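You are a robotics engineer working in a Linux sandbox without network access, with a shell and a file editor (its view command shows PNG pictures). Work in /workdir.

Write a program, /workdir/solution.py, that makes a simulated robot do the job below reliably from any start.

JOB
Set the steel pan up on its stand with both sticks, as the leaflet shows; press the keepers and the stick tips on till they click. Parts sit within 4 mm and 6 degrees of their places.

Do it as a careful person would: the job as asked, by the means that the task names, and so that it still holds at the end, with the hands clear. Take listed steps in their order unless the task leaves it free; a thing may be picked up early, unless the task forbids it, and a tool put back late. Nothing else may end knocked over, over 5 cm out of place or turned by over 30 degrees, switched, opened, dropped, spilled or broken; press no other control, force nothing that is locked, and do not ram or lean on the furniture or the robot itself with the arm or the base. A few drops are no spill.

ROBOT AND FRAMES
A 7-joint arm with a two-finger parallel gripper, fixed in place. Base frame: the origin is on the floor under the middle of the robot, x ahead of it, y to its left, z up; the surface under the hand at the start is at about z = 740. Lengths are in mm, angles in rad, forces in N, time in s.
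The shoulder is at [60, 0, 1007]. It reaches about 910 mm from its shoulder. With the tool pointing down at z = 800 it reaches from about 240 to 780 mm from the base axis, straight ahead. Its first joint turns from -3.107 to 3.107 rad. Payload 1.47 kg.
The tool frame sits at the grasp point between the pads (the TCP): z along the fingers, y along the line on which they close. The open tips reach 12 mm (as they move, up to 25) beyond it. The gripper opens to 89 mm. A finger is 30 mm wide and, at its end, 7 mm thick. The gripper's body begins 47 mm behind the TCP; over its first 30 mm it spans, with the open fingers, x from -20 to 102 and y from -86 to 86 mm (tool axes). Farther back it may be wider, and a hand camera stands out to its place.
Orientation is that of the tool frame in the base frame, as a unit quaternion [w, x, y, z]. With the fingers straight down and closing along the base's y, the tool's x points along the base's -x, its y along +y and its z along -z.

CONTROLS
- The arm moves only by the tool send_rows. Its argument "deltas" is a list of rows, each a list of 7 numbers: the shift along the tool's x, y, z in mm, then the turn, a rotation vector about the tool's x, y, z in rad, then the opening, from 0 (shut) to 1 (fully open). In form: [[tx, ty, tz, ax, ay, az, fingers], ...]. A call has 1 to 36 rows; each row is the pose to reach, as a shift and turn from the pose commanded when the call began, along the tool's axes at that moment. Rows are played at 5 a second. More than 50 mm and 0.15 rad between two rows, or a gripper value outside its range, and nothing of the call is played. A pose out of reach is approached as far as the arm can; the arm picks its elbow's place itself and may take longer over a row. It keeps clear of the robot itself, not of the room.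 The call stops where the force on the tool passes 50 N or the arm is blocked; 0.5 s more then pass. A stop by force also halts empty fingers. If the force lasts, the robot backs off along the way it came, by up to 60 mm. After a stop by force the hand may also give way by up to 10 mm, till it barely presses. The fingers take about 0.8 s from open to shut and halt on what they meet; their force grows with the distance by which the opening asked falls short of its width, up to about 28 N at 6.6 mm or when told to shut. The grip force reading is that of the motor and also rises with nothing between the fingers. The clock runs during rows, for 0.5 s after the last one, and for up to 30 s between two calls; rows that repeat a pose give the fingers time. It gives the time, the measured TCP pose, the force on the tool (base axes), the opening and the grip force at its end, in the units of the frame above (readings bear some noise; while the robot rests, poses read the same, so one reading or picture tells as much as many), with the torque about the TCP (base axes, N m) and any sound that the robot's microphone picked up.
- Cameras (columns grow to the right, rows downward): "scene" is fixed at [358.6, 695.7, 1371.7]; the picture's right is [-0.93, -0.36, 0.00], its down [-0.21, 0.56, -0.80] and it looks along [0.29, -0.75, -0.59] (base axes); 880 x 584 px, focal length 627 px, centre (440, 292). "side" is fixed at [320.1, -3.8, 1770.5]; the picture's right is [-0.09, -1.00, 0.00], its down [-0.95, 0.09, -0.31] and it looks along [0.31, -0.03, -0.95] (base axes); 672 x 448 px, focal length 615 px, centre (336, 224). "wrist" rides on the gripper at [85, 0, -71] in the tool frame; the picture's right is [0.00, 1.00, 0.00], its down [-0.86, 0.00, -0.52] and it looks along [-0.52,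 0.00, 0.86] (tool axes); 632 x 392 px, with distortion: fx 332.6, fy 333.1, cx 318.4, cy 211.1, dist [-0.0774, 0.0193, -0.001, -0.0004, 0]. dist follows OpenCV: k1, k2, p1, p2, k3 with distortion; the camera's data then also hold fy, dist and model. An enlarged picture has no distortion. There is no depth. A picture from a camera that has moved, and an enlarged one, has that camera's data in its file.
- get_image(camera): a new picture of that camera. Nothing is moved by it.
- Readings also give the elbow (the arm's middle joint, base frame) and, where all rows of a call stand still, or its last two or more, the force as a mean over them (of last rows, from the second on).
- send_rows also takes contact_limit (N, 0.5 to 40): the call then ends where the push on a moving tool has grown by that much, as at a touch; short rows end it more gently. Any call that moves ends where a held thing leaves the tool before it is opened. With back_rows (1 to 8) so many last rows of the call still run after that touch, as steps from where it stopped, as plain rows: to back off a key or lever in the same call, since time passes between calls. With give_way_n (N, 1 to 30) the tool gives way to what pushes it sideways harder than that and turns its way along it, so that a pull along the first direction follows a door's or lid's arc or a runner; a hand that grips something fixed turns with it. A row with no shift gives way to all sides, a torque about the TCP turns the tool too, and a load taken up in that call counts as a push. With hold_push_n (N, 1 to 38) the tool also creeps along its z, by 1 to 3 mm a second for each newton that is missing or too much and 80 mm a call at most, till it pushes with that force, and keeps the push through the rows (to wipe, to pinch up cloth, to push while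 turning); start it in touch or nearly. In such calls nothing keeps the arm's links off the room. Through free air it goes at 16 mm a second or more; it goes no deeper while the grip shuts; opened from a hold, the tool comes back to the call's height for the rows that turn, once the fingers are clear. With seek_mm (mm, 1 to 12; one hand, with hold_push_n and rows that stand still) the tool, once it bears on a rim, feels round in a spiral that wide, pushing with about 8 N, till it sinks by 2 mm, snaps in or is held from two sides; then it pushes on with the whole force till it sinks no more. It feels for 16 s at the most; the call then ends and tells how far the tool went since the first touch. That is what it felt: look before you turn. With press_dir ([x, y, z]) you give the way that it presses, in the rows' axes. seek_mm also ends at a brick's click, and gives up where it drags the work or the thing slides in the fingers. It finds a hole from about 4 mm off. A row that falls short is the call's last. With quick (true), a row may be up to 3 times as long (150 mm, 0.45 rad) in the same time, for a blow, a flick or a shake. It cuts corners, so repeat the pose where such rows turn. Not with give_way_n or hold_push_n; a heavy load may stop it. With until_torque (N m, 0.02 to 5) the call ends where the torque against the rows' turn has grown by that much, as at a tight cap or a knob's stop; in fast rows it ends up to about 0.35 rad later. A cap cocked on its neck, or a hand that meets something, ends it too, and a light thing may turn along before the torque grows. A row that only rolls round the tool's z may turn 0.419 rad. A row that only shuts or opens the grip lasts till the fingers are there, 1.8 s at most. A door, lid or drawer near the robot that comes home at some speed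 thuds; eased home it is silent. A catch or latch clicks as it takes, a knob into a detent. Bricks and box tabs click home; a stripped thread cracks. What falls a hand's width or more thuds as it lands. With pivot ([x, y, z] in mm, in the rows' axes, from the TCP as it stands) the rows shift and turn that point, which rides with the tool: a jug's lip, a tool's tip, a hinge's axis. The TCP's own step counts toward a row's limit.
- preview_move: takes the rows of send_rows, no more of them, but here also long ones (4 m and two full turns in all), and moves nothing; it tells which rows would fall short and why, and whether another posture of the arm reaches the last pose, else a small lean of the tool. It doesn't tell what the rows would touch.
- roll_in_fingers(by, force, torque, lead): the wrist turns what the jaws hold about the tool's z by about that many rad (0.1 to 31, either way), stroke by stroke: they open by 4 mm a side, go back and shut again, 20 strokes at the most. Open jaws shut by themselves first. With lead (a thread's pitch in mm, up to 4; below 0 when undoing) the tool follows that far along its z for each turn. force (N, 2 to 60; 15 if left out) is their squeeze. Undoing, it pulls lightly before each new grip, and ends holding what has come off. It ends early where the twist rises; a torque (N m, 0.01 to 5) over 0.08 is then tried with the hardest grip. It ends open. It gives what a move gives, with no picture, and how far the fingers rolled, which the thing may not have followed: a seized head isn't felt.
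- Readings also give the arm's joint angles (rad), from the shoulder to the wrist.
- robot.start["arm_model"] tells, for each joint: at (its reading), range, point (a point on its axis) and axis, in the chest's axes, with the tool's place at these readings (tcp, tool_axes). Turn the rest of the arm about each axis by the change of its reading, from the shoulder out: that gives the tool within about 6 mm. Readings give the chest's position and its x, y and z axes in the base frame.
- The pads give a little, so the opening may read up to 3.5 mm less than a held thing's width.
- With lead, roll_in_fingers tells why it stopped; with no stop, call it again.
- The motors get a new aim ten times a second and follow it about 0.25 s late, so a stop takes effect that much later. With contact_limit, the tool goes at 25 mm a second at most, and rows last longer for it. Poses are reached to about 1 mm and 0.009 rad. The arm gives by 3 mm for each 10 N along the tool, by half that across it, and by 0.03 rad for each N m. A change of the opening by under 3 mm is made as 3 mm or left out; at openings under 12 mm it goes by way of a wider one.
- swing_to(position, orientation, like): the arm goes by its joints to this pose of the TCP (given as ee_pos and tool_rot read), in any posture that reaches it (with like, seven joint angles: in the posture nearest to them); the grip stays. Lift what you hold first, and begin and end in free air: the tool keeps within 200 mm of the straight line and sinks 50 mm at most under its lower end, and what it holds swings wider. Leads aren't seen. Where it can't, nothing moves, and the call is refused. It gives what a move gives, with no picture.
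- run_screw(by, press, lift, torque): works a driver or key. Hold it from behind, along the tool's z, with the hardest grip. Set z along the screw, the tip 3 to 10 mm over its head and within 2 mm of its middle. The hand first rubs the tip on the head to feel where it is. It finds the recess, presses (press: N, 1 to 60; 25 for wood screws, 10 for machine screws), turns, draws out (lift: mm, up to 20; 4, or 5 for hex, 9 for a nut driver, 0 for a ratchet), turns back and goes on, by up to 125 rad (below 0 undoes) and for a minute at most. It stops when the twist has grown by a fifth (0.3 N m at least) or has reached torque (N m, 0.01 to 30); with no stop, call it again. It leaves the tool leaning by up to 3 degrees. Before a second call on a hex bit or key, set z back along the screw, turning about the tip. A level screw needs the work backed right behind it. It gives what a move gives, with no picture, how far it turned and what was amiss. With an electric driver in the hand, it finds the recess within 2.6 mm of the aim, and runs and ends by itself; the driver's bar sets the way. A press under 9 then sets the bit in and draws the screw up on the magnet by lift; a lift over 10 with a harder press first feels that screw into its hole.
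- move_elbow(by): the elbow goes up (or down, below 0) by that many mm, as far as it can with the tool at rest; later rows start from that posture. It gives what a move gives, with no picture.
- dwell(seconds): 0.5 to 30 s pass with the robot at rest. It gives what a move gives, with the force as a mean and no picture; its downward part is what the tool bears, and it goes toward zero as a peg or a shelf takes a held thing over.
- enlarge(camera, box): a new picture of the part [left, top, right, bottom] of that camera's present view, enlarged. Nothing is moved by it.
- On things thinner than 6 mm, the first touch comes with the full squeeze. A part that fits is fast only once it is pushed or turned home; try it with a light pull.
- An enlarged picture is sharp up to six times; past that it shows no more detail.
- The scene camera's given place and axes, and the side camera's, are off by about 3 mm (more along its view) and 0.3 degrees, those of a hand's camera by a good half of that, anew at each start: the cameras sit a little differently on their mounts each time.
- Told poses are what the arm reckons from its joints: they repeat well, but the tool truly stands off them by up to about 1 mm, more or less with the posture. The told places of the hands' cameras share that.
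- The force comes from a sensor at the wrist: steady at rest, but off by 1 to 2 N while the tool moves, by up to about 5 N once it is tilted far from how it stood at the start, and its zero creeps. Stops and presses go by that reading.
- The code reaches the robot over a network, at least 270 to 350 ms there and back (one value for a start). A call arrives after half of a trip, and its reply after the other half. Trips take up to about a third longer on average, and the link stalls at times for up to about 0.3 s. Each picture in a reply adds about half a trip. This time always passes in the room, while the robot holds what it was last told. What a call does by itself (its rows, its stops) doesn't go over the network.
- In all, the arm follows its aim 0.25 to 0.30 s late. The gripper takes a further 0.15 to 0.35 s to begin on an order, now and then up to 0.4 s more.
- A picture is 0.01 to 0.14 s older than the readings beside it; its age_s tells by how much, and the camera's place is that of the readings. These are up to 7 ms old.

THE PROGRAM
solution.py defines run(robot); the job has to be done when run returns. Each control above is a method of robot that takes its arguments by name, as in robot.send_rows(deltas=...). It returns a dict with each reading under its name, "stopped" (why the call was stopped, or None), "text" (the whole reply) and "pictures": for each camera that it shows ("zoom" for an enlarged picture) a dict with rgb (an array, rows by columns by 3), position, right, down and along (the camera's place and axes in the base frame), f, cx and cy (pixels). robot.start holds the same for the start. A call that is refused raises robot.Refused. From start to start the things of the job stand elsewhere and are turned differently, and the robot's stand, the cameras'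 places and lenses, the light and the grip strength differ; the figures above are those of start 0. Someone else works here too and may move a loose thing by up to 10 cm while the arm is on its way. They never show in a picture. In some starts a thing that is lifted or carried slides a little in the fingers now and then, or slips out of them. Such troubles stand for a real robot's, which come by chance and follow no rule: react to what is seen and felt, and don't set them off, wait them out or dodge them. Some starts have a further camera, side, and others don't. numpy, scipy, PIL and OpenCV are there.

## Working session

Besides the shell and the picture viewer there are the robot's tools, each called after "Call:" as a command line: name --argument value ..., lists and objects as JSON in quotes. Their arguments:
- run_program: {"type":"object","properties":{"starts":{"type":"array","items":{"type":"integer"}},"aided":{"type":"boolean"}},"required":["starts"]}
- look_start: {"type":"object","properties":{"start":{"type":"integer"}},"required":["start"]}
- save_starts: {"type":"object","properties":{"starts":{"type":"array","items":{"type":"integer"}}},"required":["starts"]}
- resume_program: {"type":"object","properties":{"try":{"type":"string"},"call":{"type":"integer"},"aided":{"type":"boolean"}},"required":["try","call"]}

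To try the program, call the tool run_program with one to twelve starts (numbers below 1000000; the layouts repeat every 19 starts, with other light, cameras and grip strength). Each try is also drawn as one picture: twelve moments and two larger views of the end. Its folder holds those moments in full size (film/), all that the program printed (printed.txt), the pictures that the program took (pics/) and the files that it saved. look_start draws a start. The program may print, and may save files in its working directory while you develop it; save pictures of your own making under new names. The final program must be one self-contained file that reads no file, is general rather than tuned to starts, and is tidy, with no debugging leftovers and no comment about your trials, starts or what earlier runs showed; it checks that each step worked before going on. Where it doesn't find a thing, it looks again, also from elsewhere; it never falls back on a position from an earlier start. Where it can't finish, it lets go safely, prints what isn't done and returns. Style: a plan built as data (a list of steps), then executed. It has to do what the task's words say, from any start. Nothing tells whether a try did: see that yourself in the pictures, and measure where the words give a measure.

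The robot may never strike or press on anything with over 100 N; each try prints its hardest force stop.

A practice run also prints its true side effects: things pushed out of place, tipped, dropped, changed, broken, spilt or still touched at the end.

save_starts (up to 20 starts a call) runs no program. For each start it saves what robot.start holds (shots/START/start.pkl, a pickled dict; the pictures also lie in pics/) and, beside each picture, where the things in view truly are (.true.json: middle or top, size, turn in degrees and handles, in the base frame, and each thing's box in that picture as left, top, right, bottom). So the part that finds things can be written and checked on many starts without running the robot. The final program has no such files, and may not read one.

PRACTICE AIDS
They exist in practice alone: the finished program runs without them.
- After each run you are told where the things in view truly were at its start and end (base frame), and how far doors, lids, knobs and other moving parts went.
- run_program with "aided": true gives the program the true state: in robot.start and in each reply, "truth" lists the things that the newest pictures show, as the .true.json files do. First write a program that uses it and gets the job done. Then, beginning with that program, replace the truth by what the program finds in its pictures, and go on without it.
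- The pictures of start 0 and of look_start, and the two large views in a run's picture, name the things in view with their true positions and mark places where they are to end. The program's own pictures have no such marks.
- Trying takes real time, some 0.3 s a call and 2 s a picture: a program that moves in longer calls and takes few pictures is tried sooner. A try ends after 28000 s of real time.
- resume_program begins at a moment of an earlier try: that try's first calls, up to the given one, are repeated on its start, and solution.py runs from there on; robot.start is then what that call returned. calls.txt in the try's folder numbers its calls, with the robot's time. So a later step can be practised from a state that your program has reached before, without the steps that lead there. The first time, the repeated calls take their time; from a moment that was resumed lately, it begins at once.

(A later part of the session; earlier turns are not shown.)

View /tmp/a.png

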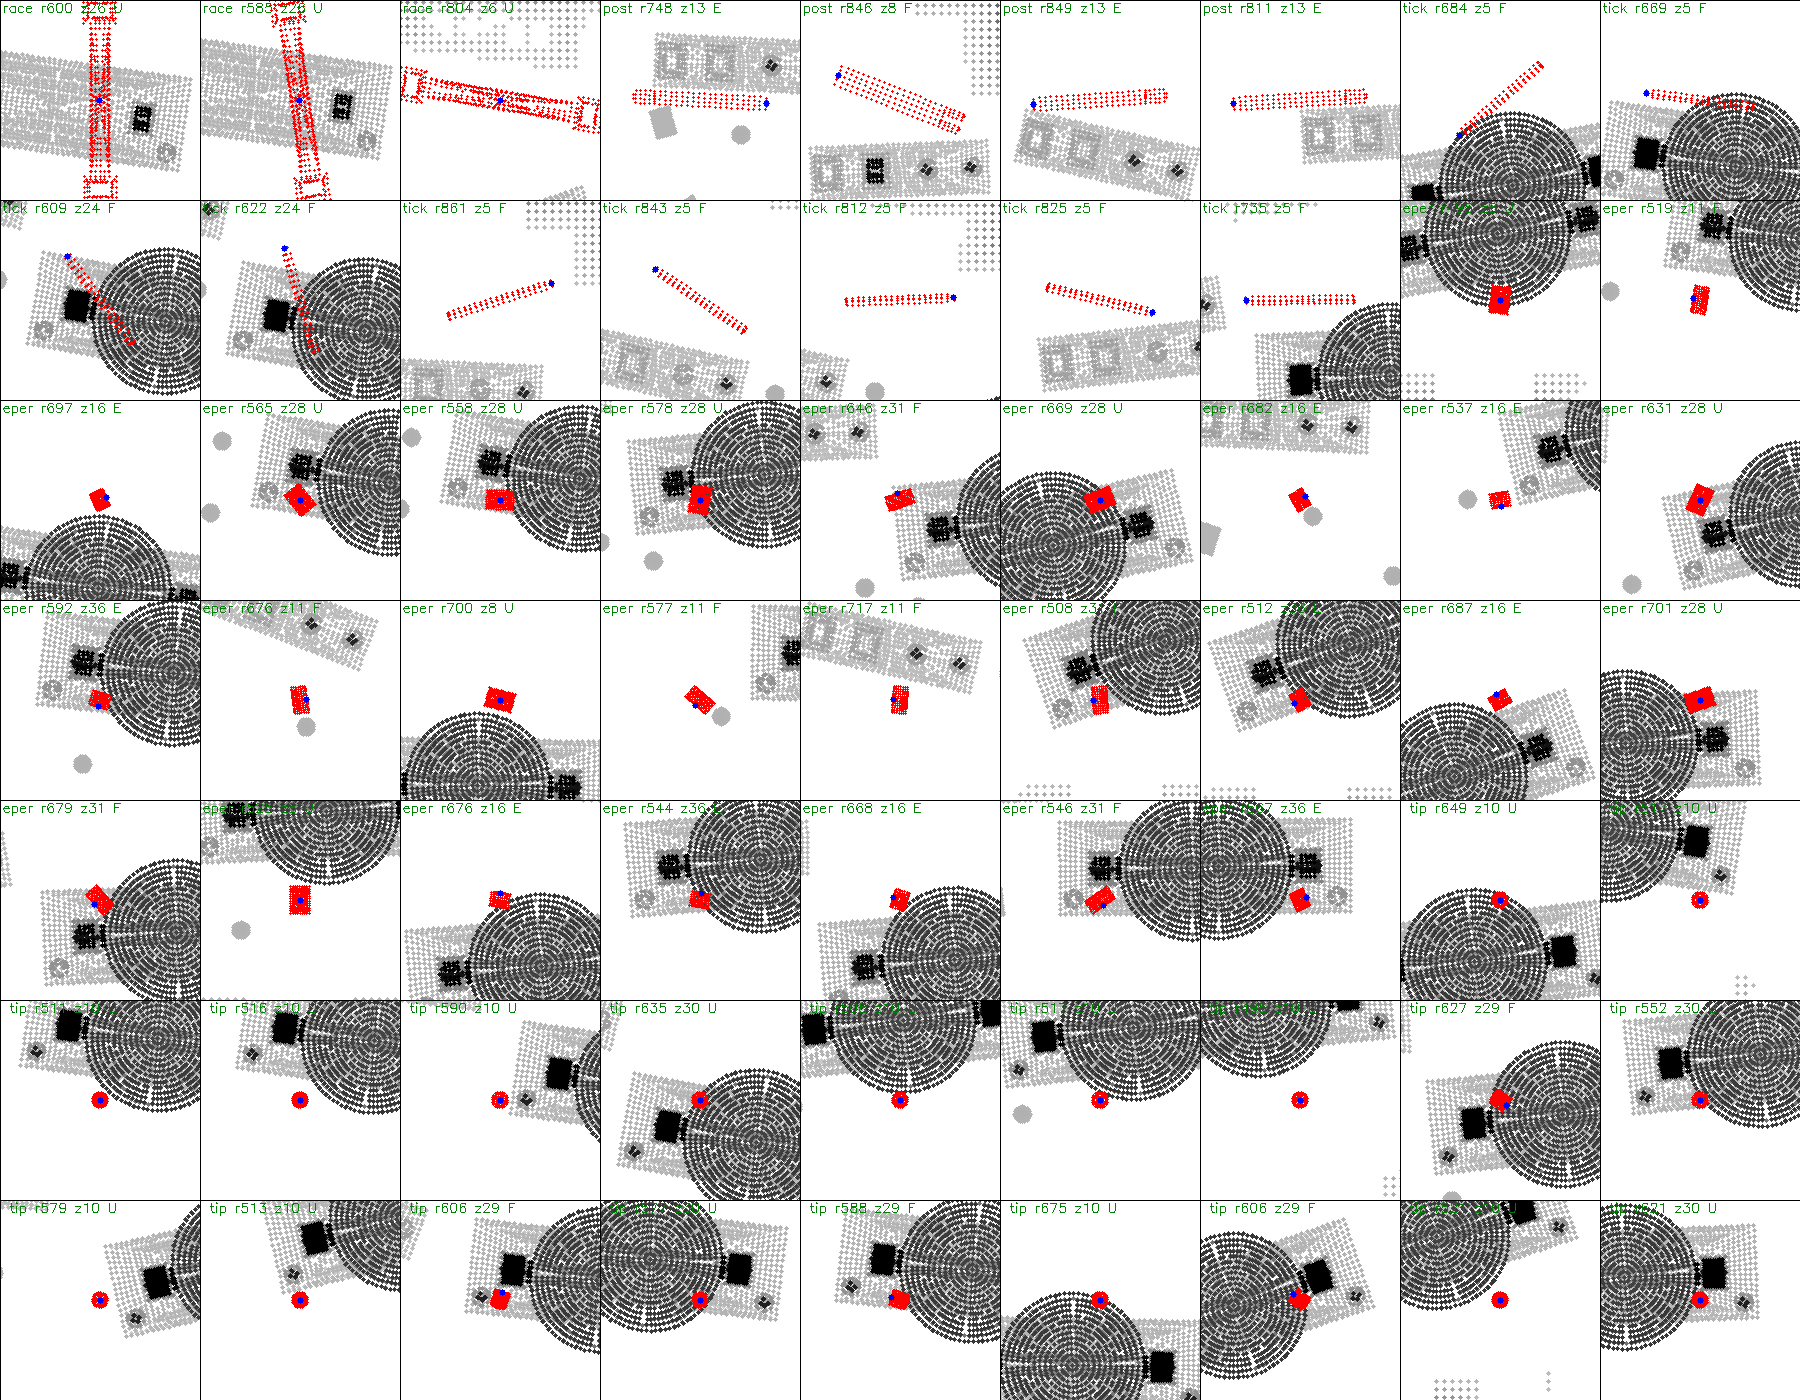

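```bash
cd /workdir && wc -l src/*.py && cat src/10_geom.py src/20_fit.py src/30_parts.py
```

```text
  221 src/10_geom.py
  122 src/20_fit.py
  155 src/30_parts.py
   77 src/40_arm.py
  219 src/50_scene.py
   87 src/55_strays.py
  135 src/60_paths.py
   83 src/65_moves.py
  388 src/70_job.py
 1487 total
from dataclasses import dataclass
from functools import cached_property
from itertools import product

import cv2
import numpy as np
from scipy import ndimage
from scipy.spatial.transform import Rotation

DEG = np.pi / 180
UP = np.array([0.0, 0.0, 1.0])
inv = np.linalg.inv


# ---------------------------------------------------------------- poses (4 x 4, mm)

def shift(x=0.0, y=0.0, z=0.0):
    T = np.eye(4)
    T[:3, 3] = x, y, z
    return T


def turn(x=0.0, y=0.0, z=0.0):
    T = np.eye(4)
    T[:3, :3] = Rotation.from_rotvec([x, y, z]).as_matrix()
    return T


def twist(v):
    """The pose given by a shift and a rotation vector."""
    return shift(*v[:3]) @ turn(*v[3:6])


def untwist(T):
    return np.r_[T[:3, 3], Rotation.from_matrix(T[:3, :3]).as_rotvec()]


def apply(T, points):
    return np.asarray(points, float) @ T[:3, :3].T + T[:3, 3]


def unit(vector):
    return vector / max(np.linalg.norm(vector), 1e-9)


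def heading(T):
    return np.arctan2(T[1, 0], T[0, 0])


def wrap(angle, period=2 * np.pi):
    return (angle + period / 2) % period - period / 2


def hand(head=0.0, tilt=0.0):
    """Fingers down, the camera towards the heading, then tilted to point that way."""
    return turn(z=head) @ turn(y=-tilt) @ turn(x=np.pi)


# ---------------------------------------------------------------- shapes

class Solid:
    """A body swept through rings (half x, half y, z), square or round, as a mesh."""

    def __init__(self, rings, sides=4, at=np.eye(4), corner=0.0):
        if corner:
            a = (np.arange(4)[:, None] + np.linspace(0.01, 0.99, 5)).ravel() * np.pi / 2
            arc, radius = np.c_[np.cos(a), np.sin(a)], corner / np.array(rings[1][:2])
            unit, sides = np.sign(arc) * (1 - radius) + arc * radius, len(a)
        elif sides == 4:
            unit = np.array([[1, 1], [-1, 1], [-1, -1], [1, -1]], float)
        else:
            a = np.arange(sides) * 2 * np.pi / sides
            unit = np.c_[np.cos(a), np.sin(a)]
        rings = np.array(rings, float)
        local = np.concatenate([np.c_[unit * r[:2], np.full(sides, r[2])] for r in rings])
        self.points = apply(at, local)
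        self.at = at
        self.low, self.high = local.min(0), local.max(0)
        i = np.arange((len(rings) - 1) * sides)
        nxt = i - i % sides + (i + 1) % sides
        self.quads = np.c_[i, nxt, nxt + sides, i + sides]
        closed = np.allclose(rings[0], rings[-1])
        first = 0 if closed else sides
        self.edges = np.r_[np.c_[i, nxt, i, (i - sides) % len(i)][first:], np.c_[nxt, nxt + sides, i, nxt]]


def block(hx, hy, z0, z1, bevel=0.0, sides=4, at=np.eye(4), corner=0.0):
    top = [(hx, hy, z1 - bevel), (hx - bevel, hy - bevel, z1)] if bevel else [(hx, hy, z1)]
    return Solid([(0, 0, z0), (hx, hy, z0), *top, (0, 0, z1)], sides, at, corner)


def sleeve(outer, inner, z0, z1, mouth, sides=4, at=np.eye(4)):
    """A wall round a hole whose upper rim is bevelled by mouth."""
    flare = (inner[0] + mouth, inner[1] + mouth)
    return Solid([(*outer, z0), (*outer, z1), (*flare, z1), (*inner, z1 - mouth), (*inner, z0), (*outer, z0)],
                 sides, at)


class Shape:
    """Some solids taken as one rigid thing."""

    def __init__(self, *solids):
        self.solids = solids
        v0 = np.cumsum([0] + [len(s.points) for s in solids])
        f0 = np.cumsum([0] + [len(s.quads) for s in solids])
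        self.points = P = np.concatenate([s.points for s in solids])
        self.quads = Q = np.concatenate([s.quads + v for s, v in zip(solids, v0)])
        edges = np.concatenate([s.edges + [v, v, f, f] for s, v, f in zip(solids, v0, f0)])
        normals = np.cross(P[Q[:, 2]] - P[Q[:, 0]], P[Q[:, 3]] - P[Q[:, 1]])
        self.normals = normals / np.linalg.norm(normals, axis=1, keepdims=True)
        self.edges = edges
        self.crease = np.sum(self.normals[edges[:, 2]] * self.normals[edges[:, 3]], 1) < np.cos(32 * DEG)
        self.triangles = np.r_[Q[:, :3], Q[:, [0, 2, 3]]]
        self.middle, self.size = (P.min(0) + P.max(0)) / 2, np.ptp(P, axis=0).max()

    @cached_property
    def skin(self):
        """Points all over the surface, and the same points a little inside it."""
        spacing = np.clip(self.size / 12, 3, 7)
        points, normals = [], []
        for (a, b, c, d), normal in zip(self.points[self.quads], self.normals):
            counts = [int(max(np.linalg.norm(p), np.linalg.norm(q)) / spacing) + 2
                      for p, q in ((b - a, c - d), (d - a, c - b))]
            u, v = [g.reshape(-1, 1) for g in np.meshgrid(*[np.linspace(0, 1, n) for n in counts])]
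            points.append((a + (b - a) * u) * (1 - v) + (d + (c - d) * u) * v)
            normals.append(np.tile(normal, (len(u), 1)))
        points, normals = np.concatenate(points), np.concatenate(normals)
        keep = np.unique(np.floor(points / spacing * 1.3), axis=0, return_index=True)[1]
        return points[keep], points[keep] - 1.5 * normals[keep]

    def hides(self, T, points):
        """Which of the points lie behind this shape; T and the points are in a camera's frame."""
        A, B, C = apply(T, self.points)[self.triangles].transpose(1, 0, 2)
        duals = np.stack([np.cross(B, C), np.cross(C, A), np.cross(A, B)])
        volume = np.sum(A * duals[0], 1)
        facing = volume < -1e-3
        weights = (duals[:, facing] / volume[facing, None]) @ points.T
        nearer = weights.sum(0) > 1 + 0.6 / np.linalg.norm(points, axis=1)
        return ((weights.min(0) >= 0) & nearer).any(0)


# ---------------------------------------------------------------- pictures

TINTS = {"table": (0.0, 0.0), "grey": (0.32, 0.02), "wood": (0.57, -0.36), "yellow": (0.57, -1.0),
         "green": (-0.33, -0.3), "orange": (0.95, -0.68), "red": (1.25, -0.05), "blue": (-0.4, 0.45)}
COLOURS = [*TINTS, "black", "unseen"]
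UNSEEN = COLOURS.index("unseen")


def codes(colours):
    return [COLOURS.index(colour) for colour in colours]


def colour_share(labels, colours):
    """The share of the labels in sight that are one of the colours."""
    labels = np.concatenate(labels)
    return np.isin(labels, codes(colours)).sum() / ((labels != UNSEEN).sum() + 2)


class View:
    """A picture with its camera's pose and lens."""

    def __init__(self, picture):
        self.rgb = np.asarray(picture["rgb"], np.float32)
        self.size = np.array(self.rgb.shape[1::-1])
        self.pose = shift(*picture["position"])
        axes = np.c_[picture["right"], picture["down"], picture["along"]]
        self.pose[:3, :3] = Rotation.from_matrix(axes).as_matrix()
        self.focal = np.array([picture["f"], picture.get("fy", picture["f"])], float)
        self.centre = np.array([picture["cx"], picture["cy"]], float) - 0.5
        self.dist = np.array(picture.get("dist", np.zeros(5)), float)
        self.covers = []

    def pixels(self, points):
        """Where points given in the camera's frame show."""
        x, y = np.clip(points[:, :2] / np.maximum(points[:, 2:], 1.0), -3, 3).T
        k1, k2, p1, p2, k3 = self.dist
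        r = x * x + y * y
        gain = 1 + r * (k1 + r * (k2 + r * k3))
        bent = np.c_[x * gain + 2 * p1 * x * y + p2 * (r + 2 * x * x), y * gain + 2 * p2 * x * y + p1 * (r + 2 * y * y)]
        return bent * self.focal + self.centre

    def project(self, points):
        return self.pixels(apply(inv(self.pose), np.atleast_2d(points)))

    def on_plane(self, pixels, z):
        """The points at height z that show at these pixels."""
        flat = (np.atleast_2d(pixels) - self.centre) / self.focal
        flat = cv2.undistortPoints(flat[:, None].astype(float), np.eye(3), self.dist)[:, 0]
        rays = np.c_[flat, np.ones(len(flat))] @ self.pose[:3, :3].T
        return self.pose[:3, 3] + rays * ((z - self.pose[2, 3]) / np.minimum(rays[:, 2:], -1e-3))

    def inside(self, pixels, margin=0):
        return ((pixels >= margin) & (pixels <= self.size - 1 - margin)).all(1)

    @cached_property
    def labels(self):
        """The colour of each pixel, judged against the table's so that the light doesn't matter."""
        light = np.log(cv2.blur(self.rgb, (3, 3)) + 6)
        tint = np.dstack([light[..., 0] - light[..., 1], light[..., 2] - light[..., 1], light.max(2)])
        teal = (tint[..., 0] < -0.14) & (tint[..., 1] > -0.28)
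        tint -= np.median(tint[teal], 0) if teal.any() else 0
        labels = np.argmin([np.hypot(tint[..., 0] - a, tint[..., 1] - b) for a, b in TINTS.values()], 0)
        labels[(labels == COLOURS.index("grey")) & (tint[..., 2] < -0.35)] = COLOURS.index("black")
        for shape, T in self.covers:
            labels[self.mask(shape, T, 3)] = UNSEEN
        return labels.astype(np.uint8)

    def mask(self, shape, T, grow):
        """The pixels that a shape covers; T is its pose in the camera's frame."""
        mask = np.zeros(self.rgb.shape[:2], np.uint8)
        for quad in self.pixels(apply(T, shape.points))[shape.quads]:
            cv2.fillConvexPoly(mask, np.rint(quad).astype(np.int32), 1)
        return cv2.dilate(mask, np.ones((2 * grow + 1,) * 2, np.uint8)) > 0

    def labels_at(self, points, labels=None):
        pixels = np.rint(self.project(points)).astype(int)
        seen = self.inside(pixels)
        found = np.full(len(pixels), UNSEEN)
        found[seen] = (self.labels if labels is None else labels)[pixels[seen, 1], pixels[seen, 0]]
        return found


# ---------------------------------------------------------------- fitting shapes to the edges in pictures

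class Trace:
    """The visible edges of a shape in one view, cut into pieces, and the picture's edges across each piece."""

    def __init__(self, view, shape, T, reach, others=(), colours=COLOURS):
        self.view = view
        points = apply(T, shape.points)
        front = np.sum((shape.normals @ T[:3, :3].T) * points[shape.quads[:, 0]], 1) < 0
        a, b = front[shape.edges[:, 2]], front[shape.edges[:, 3]]
        drawn = (a != b) | (a & shape.crease)
        ends, outline = shape.edges[drawn, :2], (a != b)[drawn]
        pixels = view.pixels(points)
        length = np.linalg.norm(pixels[ends[:, 1]] - pixels[ends[:, 0]], axis=1)
        count = np.where(length > 1.5, np.clip(np.ceil(length / 12), 1, 80), 0).astype(int)
        edge = np.repeat(np.arange(len(ends)), count)
        share = (np.arange(len(edge)) - np.repeat(np.cumsum(count) - count, count) + 0.5) / count[edge]
        start, run = points[ends[edge, 0]], points[ends[edge, 1]] - points[ends[edge, 0]]
        middle = start + run * share[:, None]
        at = view.pixels(middle)
        seen = view.inside(at, 4) & (middle[:, 2] > 20)
        for cover, place in [(shape, T), *view.covers, *others]:
            seen[seen] = ~cover.hides(place, middle[seen])
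        edge, middle, self.at = edge[seen], middle[seen], at[seen]
        along = view.pixels(middle + run[seen] * 0.5 / count[edge, None]) - self.at
        half = np.linalg.norm(along, axis=1)
        self.across = np.c_[along[:, 1], -along[:, 0]] / np.maximum(half, 1e-6)[:, None]
        self.weight = np.minimum(half / 6, 1)
        self.outline = outline[edge]
        self.points = apply(inv(T), middle)
        self.ends, self.share = ends[edge], share[seen]
        self.scale = view.focal[0] / middle[:, 2]
        self.span = int(np.clip(reach * np.median(self.scale), 4, 60)) + 3 if len(edge) else 4
        self.steps = np.arange(-self.span, self.span + 1.0)
        self.peaks = np.zeros((len(edge), len(self.steps)))
        self.places = self.peaks + self.steps
        if len(edge):
            self.scan(along, colours)

    def scan(self, along, colours):
        """Find the picture's edges across each piece; those beside one of the colours count for more."""
        grid = self.at[:, None] + self.steps[:, None] * self.across[:, None]
        lines = [(grid + along[:, None] * t).astype(np.float32) for t in np.linspace(-0.8, 0.8, 7)]
        colour = np.mean([cv2.remap(self.view.rgb, line, None, cv2.INTER_LINEAR, borderMode=cv2.BORDER_REPLICATE)
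                          for line in lines], 0)
        slope = ndimage.gaussian_filter1d(np.sqrt(colour + 8), 0.8, axis=1, order=1, mode="nearest")
        slope = np.linalg.norm(slope, axis=2)
        before, after = np.roll(slope, 1, 1), np.roll(slope, -1, 1)
        peak = (slope > before) & (slope >= after)
        peak[:, [0, -1]] = False
        self.places += peak * 0.5 * (before - after) / np.minimum(before - 2 * slope + after, -1e-9)
        labels = cv2.remap(self.view.labels, lines[3], None, cv2.INTER_NEAREST, borderMode=cv2.BORDER_REPLICATE)
        beside = ndimage.maximum_filter1d(np.isin(labels, codes([*colours, "unseen"])), 7, axis=1)
        self.peaks = peak * np.where(beside, 1, 0.45) * slope ** 2 / (slope ** 2 + 0.25 ** 2)

    def offsets(self, T):
        return np.sum((self.view.pixels(apply(T, self.points)) - self.at) * self.across, 1)


def solve(traces, slopes, x, sigma, search):
    """The change of the parameters x that lays the traces best on the pictures' edges."""
    span = max(t.span for t in traces)

    def stack(name):
        return np.concatenate([np.pad(getattr(t, name), [(0, 0), (span - t.span,) * 2]) for t in traces])

    peaks, places = stack("peaks"), stack("places")
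    weight = np.concatenate([t.weight for t in traces])
    scale = np.concatenate([t.scale for t in traces])
    J = slopes * sigma
    rows = np.arange(len(J))[:, None]
    fine = np.maximum(0.7, 0.2 * scale)[:, None]

    def pull(step, width):
        miss = places - (J @ step)[:, None]
        belief = peaks * np.exp(-0.5 * (miss / width) ** 2)
        total = belief.sum(1)
        return (belief * places).sum(1) / (total + 1e-9), belief.max(1), total / (total + 0.15)

    def refine(step, widths):
        for width in widths:
            target, _, trust = pull(step, fine * width)
            w = weight * trust / (2 * fine[:, 0] * width) ** 2
            step = np.linalg.solve((J.T * w) @ J + np.eye(len(x)), (J.T * w) @ target - x / sigma)
        return step

    def merit(step):
        return weight @ pull(step, fine * 1.3)[1] - 0.5 * np.sum((step + x / sigma) ** 2)

    steps = [refine(np.zeros(len(x)), (2, 1.4, 1, 1))]
    if search:
        blur = max(1.0, span / 12)
        table = ndimage.gaussian_filter1d(ndimage.maximum_filter1d(peaks, int(2 * blur) | 1, axis=1), blur, axis=1)
        table[:, [0, -1]] = 0
        draws = np.random.default_rng(0).normal(size=(len(x), 3000)) * np.linspace(0.2, 1.2, 3000)
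        score = weight @ table[rows, np.clip(np.rint(J @ draws).astype(int) + span, 0, 2 * span)]
        steps += [refine(draws[:, k], (4, 3, 2, 1.4, 1, 1)) for k in np.argsort(-score)[:6]]
    step = max(steps, key=merit)
    return step * sigma, pull(step, fine * 2)[1]


def align(items, place, sigma, reach, colours=COLOURS):
    """Fit parameters of spread sigma; place(x) gives the pose of each (view, shape, others) in its camera's frame.

    Returns the parameters, the share of the edges that the pictures bear out, and the length of these less that
    of the others."""
    sigma = np.asarray(sigma, float)
    x = np.zeros(len(sigma))
    for k in range(3):
        traces = [Trace(view, shape, T, reach if k == 0 else reach / 3, others, colours)
                  for (view, shape, others), T in zip(items, place(x))]
        outline = np.concatenate([t.weight * t.outline for t in traces])
        if outline.sum() < 2:
            return x, 0.0, 0.0
        slopes = np.array([np.concatenate([t.offsets(T) for t, T in zip(traces, place(x + d))]) / d.sum()
                           for d in np.diag(sigma * 0.02)]).T
        step, support = solve(traces, slopes, x, sigma, k == 0)
        x = x + step
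    edges, seen = np.concatenate([t.weight for t in traces]), support > 0.3
    return x, max(w @ seen / max(w.sum(), 6) for w in (outline, edges)), edges @ (2 * seen - 1)


# ---------------------------------------------------------------- the parts (origin: middle of the underside)

def rod(radius, z0, z1, bevel=0.0, at=np.eye(4)):
    return block(radius, radius, z0, z1, bevel, 20, at)


SOCKETS = [shift(112, 0, 20), shift(-112, 0, 20)]
HOLDERS = [shift(148, -38, 20), shift(-148, -38, 20)]
POST_SLEEVES = [shift(-90, 0, 12), shift(-30, 0, 12)]
STICK_SLEEVES = [shift(35, 0, 12), shift(90, 0, 12)]
HALVES = [turn(), turn(z=np.pi)]
UPRIGHT, ON_FACE, ON_EDGE, UPSIDE_DOWN = turn(), turn(y=np.pi / 2), turn(x=np.pi / 2), turn(x=np.pi)
POST_HEIGHT, STICK_HEIGHT, PIN_HEIGHT, SLOT_FLOOR = 166.0, 135.0, 86.0, 140.0

PLINTH = Shape(block(164.85, 57.7, 0, 19.2),
               *[sleeve((14, 19), (8.35, 13.35), 0, 32, 1.5, at=T) for T in SOCKETS],
               *[sleeve((10.4, 10.4), (5.4, 5.4), 0, 30, 1.6, 20, T) for T in HOLDERS])
RACK = Shape(block(110, 32, 0, 11.2),
             *[sleeve((16, 21), (8.6, 13.7), 0, 23.5, 1.5, at=T) for T in POST_SLEEVES],
             *[sleeve((11.4, 11.4), (5.5, 5.5), 0, 24, 1.6, 20, T) for T in STICK_SLEEVES])
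POST = Shape(Solid([(0, 0, 0), (6.8, 11.8, 0), (8, 13, 1.2), (8, 13, SLOT_FLOOR), (0, 0, SLOT_FLOOR)]),
             *[Solid([(0, 0, SLOT_FLOOR), (8, 4.25, SLOT_FLOOR), (8, 4.25, 163.5), (6.7, 1.9, POST_HEIGHT),
                      (0, 0, POST_HEIGHT)], at=shift(y=y)) for y in (-8.75, 8.75)])
EYE = [(16, 20, 0), (16, 20, 12), (10.3, 15.3, 12), (8.8, 13.75, 10.4), (8.8, 13.75, 1.6), (10.3, 15.3, 0), (16, 20, 0)]
BRACE = Shape(block(96, 11.65, 0, 11.6), *[Solid(EYE, at=T @ shift(112)) for T in HALVES])
DRUM = Solid([(0, 0, 0), (90, 90, 0), (90, 90, 54.7), (90.9, 90.9, 55), (90.9, 90.9, 56), (89, 89, 58.3), (0, 0, 43)], 48)
PIN = [(0, 0, 92.7), (3.5, 3.5, 92.7), (3.5, 3.5, 123), (5.2, 5.2, 123), (6.7, 6.7, 124.5), (6.7, 6.7, 127), (0, 0, 127)]
PAN = Shape(DRUM, *[block(1.2, 12, 56, 102, at=T @ shift(91.5)) for T in HALVES],
            *[Solid(PIN, 12, T @ shift(z=PIN_HEIGHT) @ turn(y=np.pi / 2)) for T in HALVES])
KEEPER = Shape(Solid([(0, 0, 11.5), (8.3, 13.3, 11.5), (8.3, 13.3, 0), (11.4, 16.4, 0), (11.4, 16.4, 16.8), (0, 0, 16.8)]))
STICK = Shape(Solid([(0, 0, 0), (3.8, 3.8, 0), (5, 5, 1.2), (5, 5, 133.8), (3.8, 3.8, STICK_HEIGHT),
                     (0, 0, STICK_HEIGHT)], 20))
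TIP = Shape(Solid([(0, 0, 16.3), (5.2, 5.2, 16.3), (5.2, 5.2, 0), (9.5, 9.5, 0), (9.5, 9.5, 17.3), (7.1, 7.1, 19.7),
                   (0, 0, 21)], 20))


def tip_depth(opening):
    """How far the fingers reach beyond the TCP."""
    return np.sqrt(55 ** 2 - (opening / 2 - 9) ** 2) - 29.85


def fingers(opening):
    solids = []
    for half in HALVES:
        at = half @ shift(0, opening / 2, tip_depth(opening)) @ turn(x=-np.pi / 2)
        solids += [block(14.7, 18.7, 0, 2, at=at @ shift(y=19.2), corner=2.75),
                   block(16, 19.5, 2, 7, at=at @ shift(y=19.5), corner=2.8),
                   block(7.5, 20, 7, 14, at=at @ shift(y=30.6))]
    return Shape(*solids)


def knuckles(opening):
    return [block(14, opening / 2 + 23, -24, tip_depth(opening) - 38), block(14, min(86, opening / 2 + 48), -55, -24)]


HAND_BODY = [block(25, 54, -77, -47), block(38, 55, -150, -77), block(45, 45, -290, -150),
             block(12, 22, -125, -77, at=shift(-50)), block(34, 20, -104, -62, at=shift(74))]


@dataclass(eq=False)
class Grip:
    pose: np.ndarray             # of the tool, in the thing's frame
    width: float                 # between the pads
    cost: float = 0.0


def side_grips(head, width, half, slants):
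    """Grips for a thing that is not upright. It has a face half from its axis, towards head, which it may lie on.

    A slant is the fingers' angle from the thing's downward axis, the height on it that they reach to, and a cost."""
    grips = []
    for angle, end, cost in slants:
        for camera in HALVES:
            tool = hand(0, angle * DEG) @ camera
            x, _, z = apply(tool, fingers(width).points).T
            reach = z.min() if angle < 90 else z.max() if angle > 90 else 0
            pose = turn(z=head) @ shift(half - 1.2 - x.max() if angle < 180 else 0, 0, end - reach) @ tool
            grips.append(Grip(pose, width, 150 + cost))
    return grips


@dataclass(eq=False)
class Kind:
    """A sort of thing: its looks, and the ways to hold it."""
    name: str
    shape: Shape
    colours: tuple
    turns: list                  # turns about its upright that leave it the same
    grips: list = ()
    rests: list = (UPRIGHT,)     # the ways it can lie on a level top
    mark: tuple = ()             # points and their colours, which tell how it is turned
    soft: bool = False

    def resting(self, rest):
        """The pose in which it lies that way on the plane z = 0, its middle over the origin."""
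        T = rest @ shift(*-self.shape.middle)
        return shift(z=-apply(T, self.shape.points)[:, 2].min()) @ T


ALL_ROUND = [turn(z=a * DEG) for a in range(0, 360, 15)]
METAL = ("grey", "black", "wood", "red")
POST_SLANTS = [(35, 85, 60), (45, 62, 0), (55, 62, 0), (45, 100, 120),
               (90, 76, 0), (90, 45, 30), (90, 110, 30), (90, 14, 80), (90, 148, 80), (130, 104, 120), (130, 50, 160)]
STICK_SLANTS = [(35, 55, 10), (45, 55, 0), (55, 55, 0), (45, 90, 80),
                (90, 68, 0), (90, 35, 20), (90, 100, 20), (90, 10, 50), (90, 125, 50), (130, 90, 80), (130, 40, 100)]
KEEPER_SLANTS = [(35, 1.2, 0), (55, 1.2, 0), (90, 8.4, 0), (125, 15.6, 0), (145, 15.6, 0), (180, 14, 0)]
TIP_SLANTS = [(35, -8, 0), (55, -11, 0), (90, 9, 0), (125, 24, 0), (145, 22, 0), (180, 18, 0)]

PLINTH_KIND = Kind("plinth", PLINTH, ("black",), HALVES,
                   mark=(np.concatenate([s.points[20:60] for s in PLINTH.solids[3:]]), ("wood", "yellow", "orange")))
RACK_KIND = Kind("rack", RACK, ("wood", "yellow", "blue"), HALVES)
POST_KIND = Kind("fork post", POST, ("yellow",), HALVES,
                 [*[Grip(shift(z=148) @ hand(np.pi / 2, a * DEG) @ shift(z=-6), 16, 0.6 * a) for a in range(0, 50, 7)],
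                  *side_grips(0, 26, 8, POST_SLANTS), *side_grips(np.pi / 2, 16, 13, POST_SLANTS)],
                 [ON_FACE, ON_EDGE])
BRACE_KIND = Kind("brace", BRACE, ("green",), HALVES,
                  [Grip(shift(x, 0, z) @ hand(0, a * DEG), 24, cost) for a, z, x, cost in
                   ((27, 30.5, 25, 0), (27, 30.5, -15, 60), (10, 28.5, 0, 80), (10, 28.5, 45, 90), (10, 28.5, -45, 90))])
PAN_KIND = Kind("pan", PAN, METAL, HALVES,
                [Grip(shift(x, 21.4, 92.5) @ hand(-np.pi / 2), 2.4, cost) for x, cost in ((-91.5, 0), (91.5, 60))],
                mark=(np.array([[x * side, 0, PIN_HEIGHT] for x in range(98, 127, 2) for side in (1, -1)]), METAL))
KEEPER_KIND = Kind("keeper", KEEPER, ("black",), HALVES,
                   [Grip(shift(z=27.5) @ hand(), 33), Grip(shift(z=27.5) @ hand(np.pi / 2), 23, 80),
                    *side_grips(0, 33, 11.4, KEEPER_SLANTS), *side_grips(np.pi / 2, 23, 16.4, KEEPER_SLANTS)],
                   [UPRIGHT, ON_FACE, ON_EDGE, UPSIDE_DOWN])
STICK_KIND = Kind("stick", STICK, ("wood", "blue"), ALL_ROUND,
                  [*[Grip(shift(z=119) @ hand(0, a * DEG) @ shift(z=-6), 10, 0.5 * a) for a in (0, 8, 16, 24)],
                   *side_grips(0, 10, 5, STICK_SLANTS)],
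                  [ON_FACE], (np.array([[0, 0, z] for z in range(15, 45, 3)]), ("blue",)))
TIP_KIND = Kind("stick tip", TIP, ("orange",), ALL_ROUND,
                [Grip(shift(z=28) @ hand(), 19), *side_grips(0, 19, 9.5, TIP_SLANTS)],
                [UPRIGHT, ON_FACE, UPSIDE_DOWN], soft=True)
COUNTS = {PAN_KIND: 1, BRACE_KIND: 1, POST_KIND: 2, STICK_KIND: 2, KEEPER_KIND: 2, TIP_KIND: 2}
RACK_SEATS = {POST_KIND: POST_SLEEVES, STICK_KIND: STICK_SLEEVES}


@dataclass(eq=False)
class Thing:
    kind: Kind
    pose: np.ndarray
    seat: np.ndarray = None      # its place on the plinth, once it is mounted

    @property
    def middle(self):
        return apply(self.pose, self.kind.shape.middle)

    @property
    def racked(self):
        return self.kind in RACK_SEATS and self.seat is None and self.pose[2, 2] > 0.97

    def mark_shown(self, views):
        points, colours = self.kind.mark
        return colour_share([view.labels_at(apply(self.pose, points)) for view in views], colours)
```

```bash
cd /workdir && cat src/40_arm.py src/50_scene.py
```

```text
# ---------------------------------------------------------------- the arm

class Trouble(Exception):
    """A step did not go as planned."""


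FULL_OPENING = 89.0
SHOULDER = np.array([60.0, 0.0, 1007.0])
POSTURE = [0, 0, 0, 1.7, 0, 1.4, 0]


def between(A, B, share):
    step = untwist(inv(A) @ B)
    return A @ twist(step * share)


def divide(poses, step, angle=0.13):
    """Poses along the straight lines through these, at most a step apart; the first one is left out."""
    out = []
    for A, B in zip(poses, poses[1:]):
        move = untwist(inv(A) @ B)
        count = int(np.ceil(max(np.linalg.norm(move[:3]) / step, np.linalg.norm(move[3:]) / angle, 1)))
        out += [A @ twist(move * k / count) for k in range(1, count + 1)]
    return out


class Arm:
    """The robot's controls in terms of poses in the base frame, and its newest readings."""

    def __init__(self, robot):
        self.robot = robot
        self.clicked = False
        self.note(robot.start)
        self.aim = self.pose         # the pose last commanded
        self.opening = self.width    # the opening last commanded

    def note(self, reply):
        w, x, y, z = reply["tool_rot"]
        self.pose = shift(*reply["ee_pos"]) @ turn(*Rotation.from_quat([x, y, z, w]).as_rotvec())
        self.width = reply["gripper_width"]
        self.force = np.array(reply["contact_force"], float)
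        self.joints = np.array(reply["joint angles"], float)
        self.clicked |= any(line.startswith("heard") and ("snap" in line or "click" in line)
                            for line in reply["text"].splitlines())

    def play(self, poses, **options):
        """Go through the poses, a row each; returns why the arm stopped early, if it did."""
        for first in range(0, len(poses), 36):
            batch = poses[first:first + 36]
            rows = [[*untwist(inv(self.aim) @ T).tolist(), self.opening / FULL_OPENING] for T in batch]
            reply = self.robot.send_rows(deltas=rows, **options)
            self.note(reply)
            if reply["stopped"] or "out of reach" in reply["text"]:
                self.aim = self.pose
                return reply["stopped"] or "the pose is out of reach"
            pressing = self.force[2] > 2
            self.aim = batch[-1] if pressing else between(batch[-1], self.pose, 0.3)
        return None

    def move(self, *poses, step=40.0, **options):
        return self.play(divide([self.aim, *poses], step), **options)

    def grip(self, opening):
        self.opening = opening
        for _ in range(5):
            if not self.play([self.aim] * 2):
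                return

    def swing(self, T):
        x, y, z, w = Rotation.from_matrix(T[:3, :3]).as_quat()
        try:
            self.note(self.robot.swing_to(position=T[:3, 3].tolist(), orientation=[w, x, y, z], like=POSTURE))
        except self.robot.Refused as refusal:
            print(f"The arm keeps its posture: {refusal}")
        self.aim = self.pose


# ---------------------------------------------------------------- knowing where things are

CELL = 2.5
GRID = np.stack(np.meshgrid(np.arange(250, 950, CELL), np.arange(-620, 620, CELL), indexing="ij"), -1)
LYING_FLAT = (3, 3, 0.5, 0.002, 0.002, 0.04)
STANDING_LOOSE = (1.2, 1.2, 0.5, 0.012, 0.012, 0.03)


def cells_of(points):
    """The grid's indices of the cells under these points."""
    index = np.rint((points[..., :2] - GRID[0, 0]) / CELL).astype(int)
    return tuple(np.moveaxis(np.clip(index, 0, np.array(GRID.shape[:2]) - 1), -1, 0))


def top_view(views, labels, z, colours):
    """How surely each cell of the grid, taken at height z, shows one of the colours."""
    points = np.c_[GRID.reshape(-1, 2), np.full(GRID.size // 2, z)]
    votes, total = 0.0, 1e-3
    for view, image in zip(views, labels):
        found = view.labels_at(points, image)
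        rays = points - view.pose[:3, 3]
        weight = (rays[:, 2] ** 2 / np.sum(rays ** 2, 1)) ** 4 * (found != UNSEEN)
        votes = votes + weight * np.array([np.isin(found, codes(c)) for c in colours])
        total = total + weight
    return (votes / total).reshape(-1, *GRID.shape[:2]).astype(np.float32)


def likely_poses(kind, views, labels, table):
    """Upright poses on the table, best first, at which the outline of a kind of thing fits its colour."""
    like, bare = top_view(views, labels, table + 0.8 * kind.shape.solids[0].high[2], [kind.colours, ["table"]])
    radius = np.linalg.norm(kind.shape.points[:, :2], axis=1).max()
    yaws = np.zeros(1) if kind in (PAN_KIND, TIP_KIND) else np.arange(0, np.pi, 6 / radius)
    half, scores = int(radius / CELL) + 7, []
    for yaw in yaws:
        inside = np.zeros((2 * half + 1,) * 2, np.uint8)
        for quad in apply(turn(z=yaw), kind.shape.points)[kind.shape.quads][..., 1::-1]:
            cv2.fillConvexPoly(inside, np.rint((quad / CELL + half) * 16).astype(np.int32), 1, shift=4)
        ring = cv2.dilate(inside, np.ones((11, 11), np.uint8)) - cv2.dilate(inside, np.ones((5, 5), np.uint8))
        scores.append(cv2.filter2D(like - bare, -1, inside / inside.sum())
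                      + cv2.filter2D(bare, -1, ring / ring.sum()) - 1)
    score, best = np.max(scores, 0), np.argmax(scores, 0)
    for _ in range(4):
        cell = np.unravel_index(score.argmax(), score.shape)
        if score[cell] < 0.15:
            return
        yield shift(*GRID[cell], table) @ turn(z=yaws[best[cell]])
        score[np.linalg.norm(GRID - GRID[cell], axis=2) < max(15, 0.3 * radius)] = -1


class Scene:
    """The wrist camera, and the things that it has found."""

    def __init__(self, arm):
        self.arm = arm
        self.error = np.eye(4)       # of the camera's told pose on the hand
        self.mount = None            # its true pose there
        self.things = []
        self.plinth = None
        self.table = 740.0
        self.clutter = np.zeros((0, 3))
        self.ground = np.zeros(GRID.shape[:2], bool)     # the cells that are known to be table

    def look(self):
        view = View(self.arm.robot.get_image(camera="wrist")["pictures"]["wrist"])
        view.tool, view.opening = self.arm.pose, self.arm.width
        view.mount = self.mount = self.error @ inv(view.tool) @ view.pose
        view.pose = view.tool @ view.mount
        view.covers = [(Shape(*fingers(view.opening).solids, knuckles(view.opening)[0]), inv(view.mount))]
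        return view

    def calibrate(self, views):
        """Find how the camera truly sits on the hand, from the fingers in its pictures."""
        def error(x):
            return views[0].mount @ twist(x) @ inv(views[0].mount)

        for view in views:
            view.covers = []
        x, support, _ = align([(view, fingers(view.opening), ()) for view in views],
                              lambda x: [inv(error(x) @ view.mount) for view in views], [1, 1, 2, .002, .002, .002], 4)
        if support > 0.5:
            self.error = error(x) @ self.error

    def fit(self, thing, views, spread, reach, frame=None):
        """Fit a thing to the views; returns its new pose and, as align does, how well they bear it out.

        spread is how far it may have shifted and turned, in the given frame or else in its own."""
        frame = thing.pose if frame is None else frame
        local = inv(frame) @ thing.pose
        items = [(view, thing.kind.shape, [(other.kind.shape, inv(view.pose) @ other.pose)
                                           for other in self.things if other is not thing]) for view in views]
        x, support, merit = align(items, lambda x: [inv(view.pose) @ frame @ twist(x) @ local for view in views],
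                                  spread, reach, thing.kind.colours)
        pose = frame @ twist(x) @ local
        if len(thing.kind.turns) > 2:
            pose = pose @ turn(z=-heading(inv(thing.pose) @ pose))
        return pose, support, merit

    def shows(self, thing, views):
        """The share of a thing's visible surface that has its colour in the views."""
        found = []
        for view in views:
            points = apply(thing.pose, thing.kind.shape.skin[1])
            points = points[::1 + len(points) // 300]
            for other in self.things:
                if other is not thing:
                    points = points[~other.kind.shape.hides(inv(view.pose) @ other.pose, apply(inv(view.pose), points))]
            found.append(view.labels_at(points))
        return colour_share(found, thing.kind.colours)

    def locate(self, thing, views, spread, reach, frame=None):
        """Bring a thing's pose up to date if the views show it near there, and tell whether they do."""
        before = thing.pose
        thing.pose, support, _ = self.fit(thing, views, spread, reach, frame)
        if support < 0.55 or self.shows(thing, views) < np.interp(support, (0.55, 0.85, 0.9), (0.5, 0.2, 0)):
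            thing.pose = before
            return False
        if thing is self.plinth:
            thing.pose = shift(*thing.pose[:2, 3], self.table) @ turn(z=heading(thing.pose))
            for part in self.mounted():
                part.pose = thing.pose @ inv(before) @ part.pose
        return True

    def seated(self, part, seat):
        """The pose at a seat on the plinth that is turned most like the part."""
        home = self.plinth.pose @ seat
        return home @ min(part.kind.turns, key=lambda T: abs(heading(inv(part.pose) @ home @ T)))

    def mounted(self):
        return [t for t in self.things if t.seat is not None]

    def loose(self, kind):
        return [t for t in self.things if t.seat is None and t.kind is kind]

    def missing(self, kind):
        return sum(t.kind is kind for t in self.things) < COUNTS.get(kind, 1)

    def unexplained(self, views, wholly=True):
        """The views' colour labels with the known things blanked, wholly or but for what may lie on their bodies."""
        images = [view.labels.copy() for view in views]
        for view, image in zip(views, images):
            for thing in self.things:
                for number, solid in enumerate(thing.kind.shape.solids):
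                    mask = view.mask(solid, inv(view.pose) @ thing.pose, 2)
                    if not wholly and number == 0:
                        mask &= np.isin(image, codes(thing.kind.colours))
                    image[mask] = UNSEEN
        return images

    def search(self, kind, views):
        """Add the missing things of a kind that stand upright on the table."""
        height = 3 if kind in (PLINTH_KIND, PAN_KIND) else 0.7
        spread = (4, 4, height, 0.002, 0.002, 0.04 if kind.shape.size > 100 else 0.2)
        for pose in likely_poses(kind, views, self.unexplained(views), self.table) if self.missing(kind) else ():
            turned = [Thing(kind, pose @ turn(z=a * DEG)) for a in range(0, 360, 2 if kind is PAN_KIND else 180)]
            thing = max(turned, key=lambda t: t.mark_shown(views) if kind.mark else self.fit(t, views, spread, 9)[2])
            if self.missing(kind) and self.locate(thing, views, spread, 9):
                self.things.append(thing)

    def search_rack(self, views):
        """Add the rack, and the posts and sticks that stand in it."""
        self.things = [t for t in self.things if not t.racked]
        self.search(RACK_KIND, views)
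        for rack, (kind, seats) in product(self.loose(RACK_KIND), RACK_SEATS.items()):
            for seat in seats:
                thing = Thing(kind, rack.pose @ seat)
                if self.missing(kind) and self.locate(thing, views, STANDING_LOOSE, 4):
                    self.things.append(thing)

    def map_clutter(self, views):
        """Take whatever is neither table nor a known thing for a steep heap to keep away from."""
        images = [view.labels.copy() for view in views]
        for image, blanked in zip(images, self.unexplained(views)):
            image[image != blanked] = COLOURS.index("table")
        bare, other = top_view(views, images, self.table, [["table"], COLOURS[1:-1]])
        self.ground = ndimage.binary_fill_holes(self.ground | (bare > 0.05))
        height = 1.5 * CELL * ndimage.distance_transform_edt(bare < 0.05)
        keep = (height > 10) & (height < 260) & ndimage.maximum_filter(other > 0.95, 41)
        keep[np.arange(len(keep)) % 4 > 0] = keep[:, np.arange(keep.shape[1]) % 4 > 0] = False
        self.clutter = np.c_[GRID[keep], self.table + height[keep]]

    def find_plinth(self, views):
        """Find the plinth, with what is mounted on it, where it was or else anywhere."""
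        if self.plinth and self.locate(self.plinth, views, LYING_FLAT, 8):
            return True
        parts, others = self.mounted(), [t for t in self.things if t.seat is None and t is not self.plinth]
        self.things = []
        self.search(PLINTH_KIND, views)
        found = bool(self.things)
        if found:
            self.plinth = self.things[0]
            self.table = self.plinth.pose[2, 3] if abs(self.plinth.pose[2, 3] - self.table) > 4 else self.table
            for part in parts:
                part.pose = self.plinth.pose @ part.seat
        self.things = [self.plinth, *parts, *others] if self.plinth else []
        return found

    def survey(self, views):
        """Keep the things that are still where they were; at first, find them as they are laid out."""
        for thing in [t for t in self.things if t.seat is None and t is not self.plinth and not t.racked]:
            if not self.locate(thing, views, (1, 1, 0.3, 0.002, 0.002, 0.01), 4, shift(*thing.middle)):
                self.things.remove(thing)
        if self.missing(RACK_KIND):
            self.search_rack(views)
        if not self.ground.any():
            for kind in (PAN_KIND, BRACE_KIND, KEEPER_KIND, TIP_KIND):
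                self.search(kind, views)
        self.map_clutter(views)

    def obstacles(self, *skip):
        points = [apply(t.pose, t.kind.shape.skin[0]) for t in self.things if t not in skip]
        return np.concatenate([self.clutter, *points])

    def clearance(self, part):
        """How far each cell is from the table's edge and from all things but the part."""
        free = self.ground.copy()
        free[cells_of(self.obstacles(part))] = free[[0, -1]] = free[:, [0, -1]] = False
        return CELL * ndimage.distance_transform_edt(free)
```

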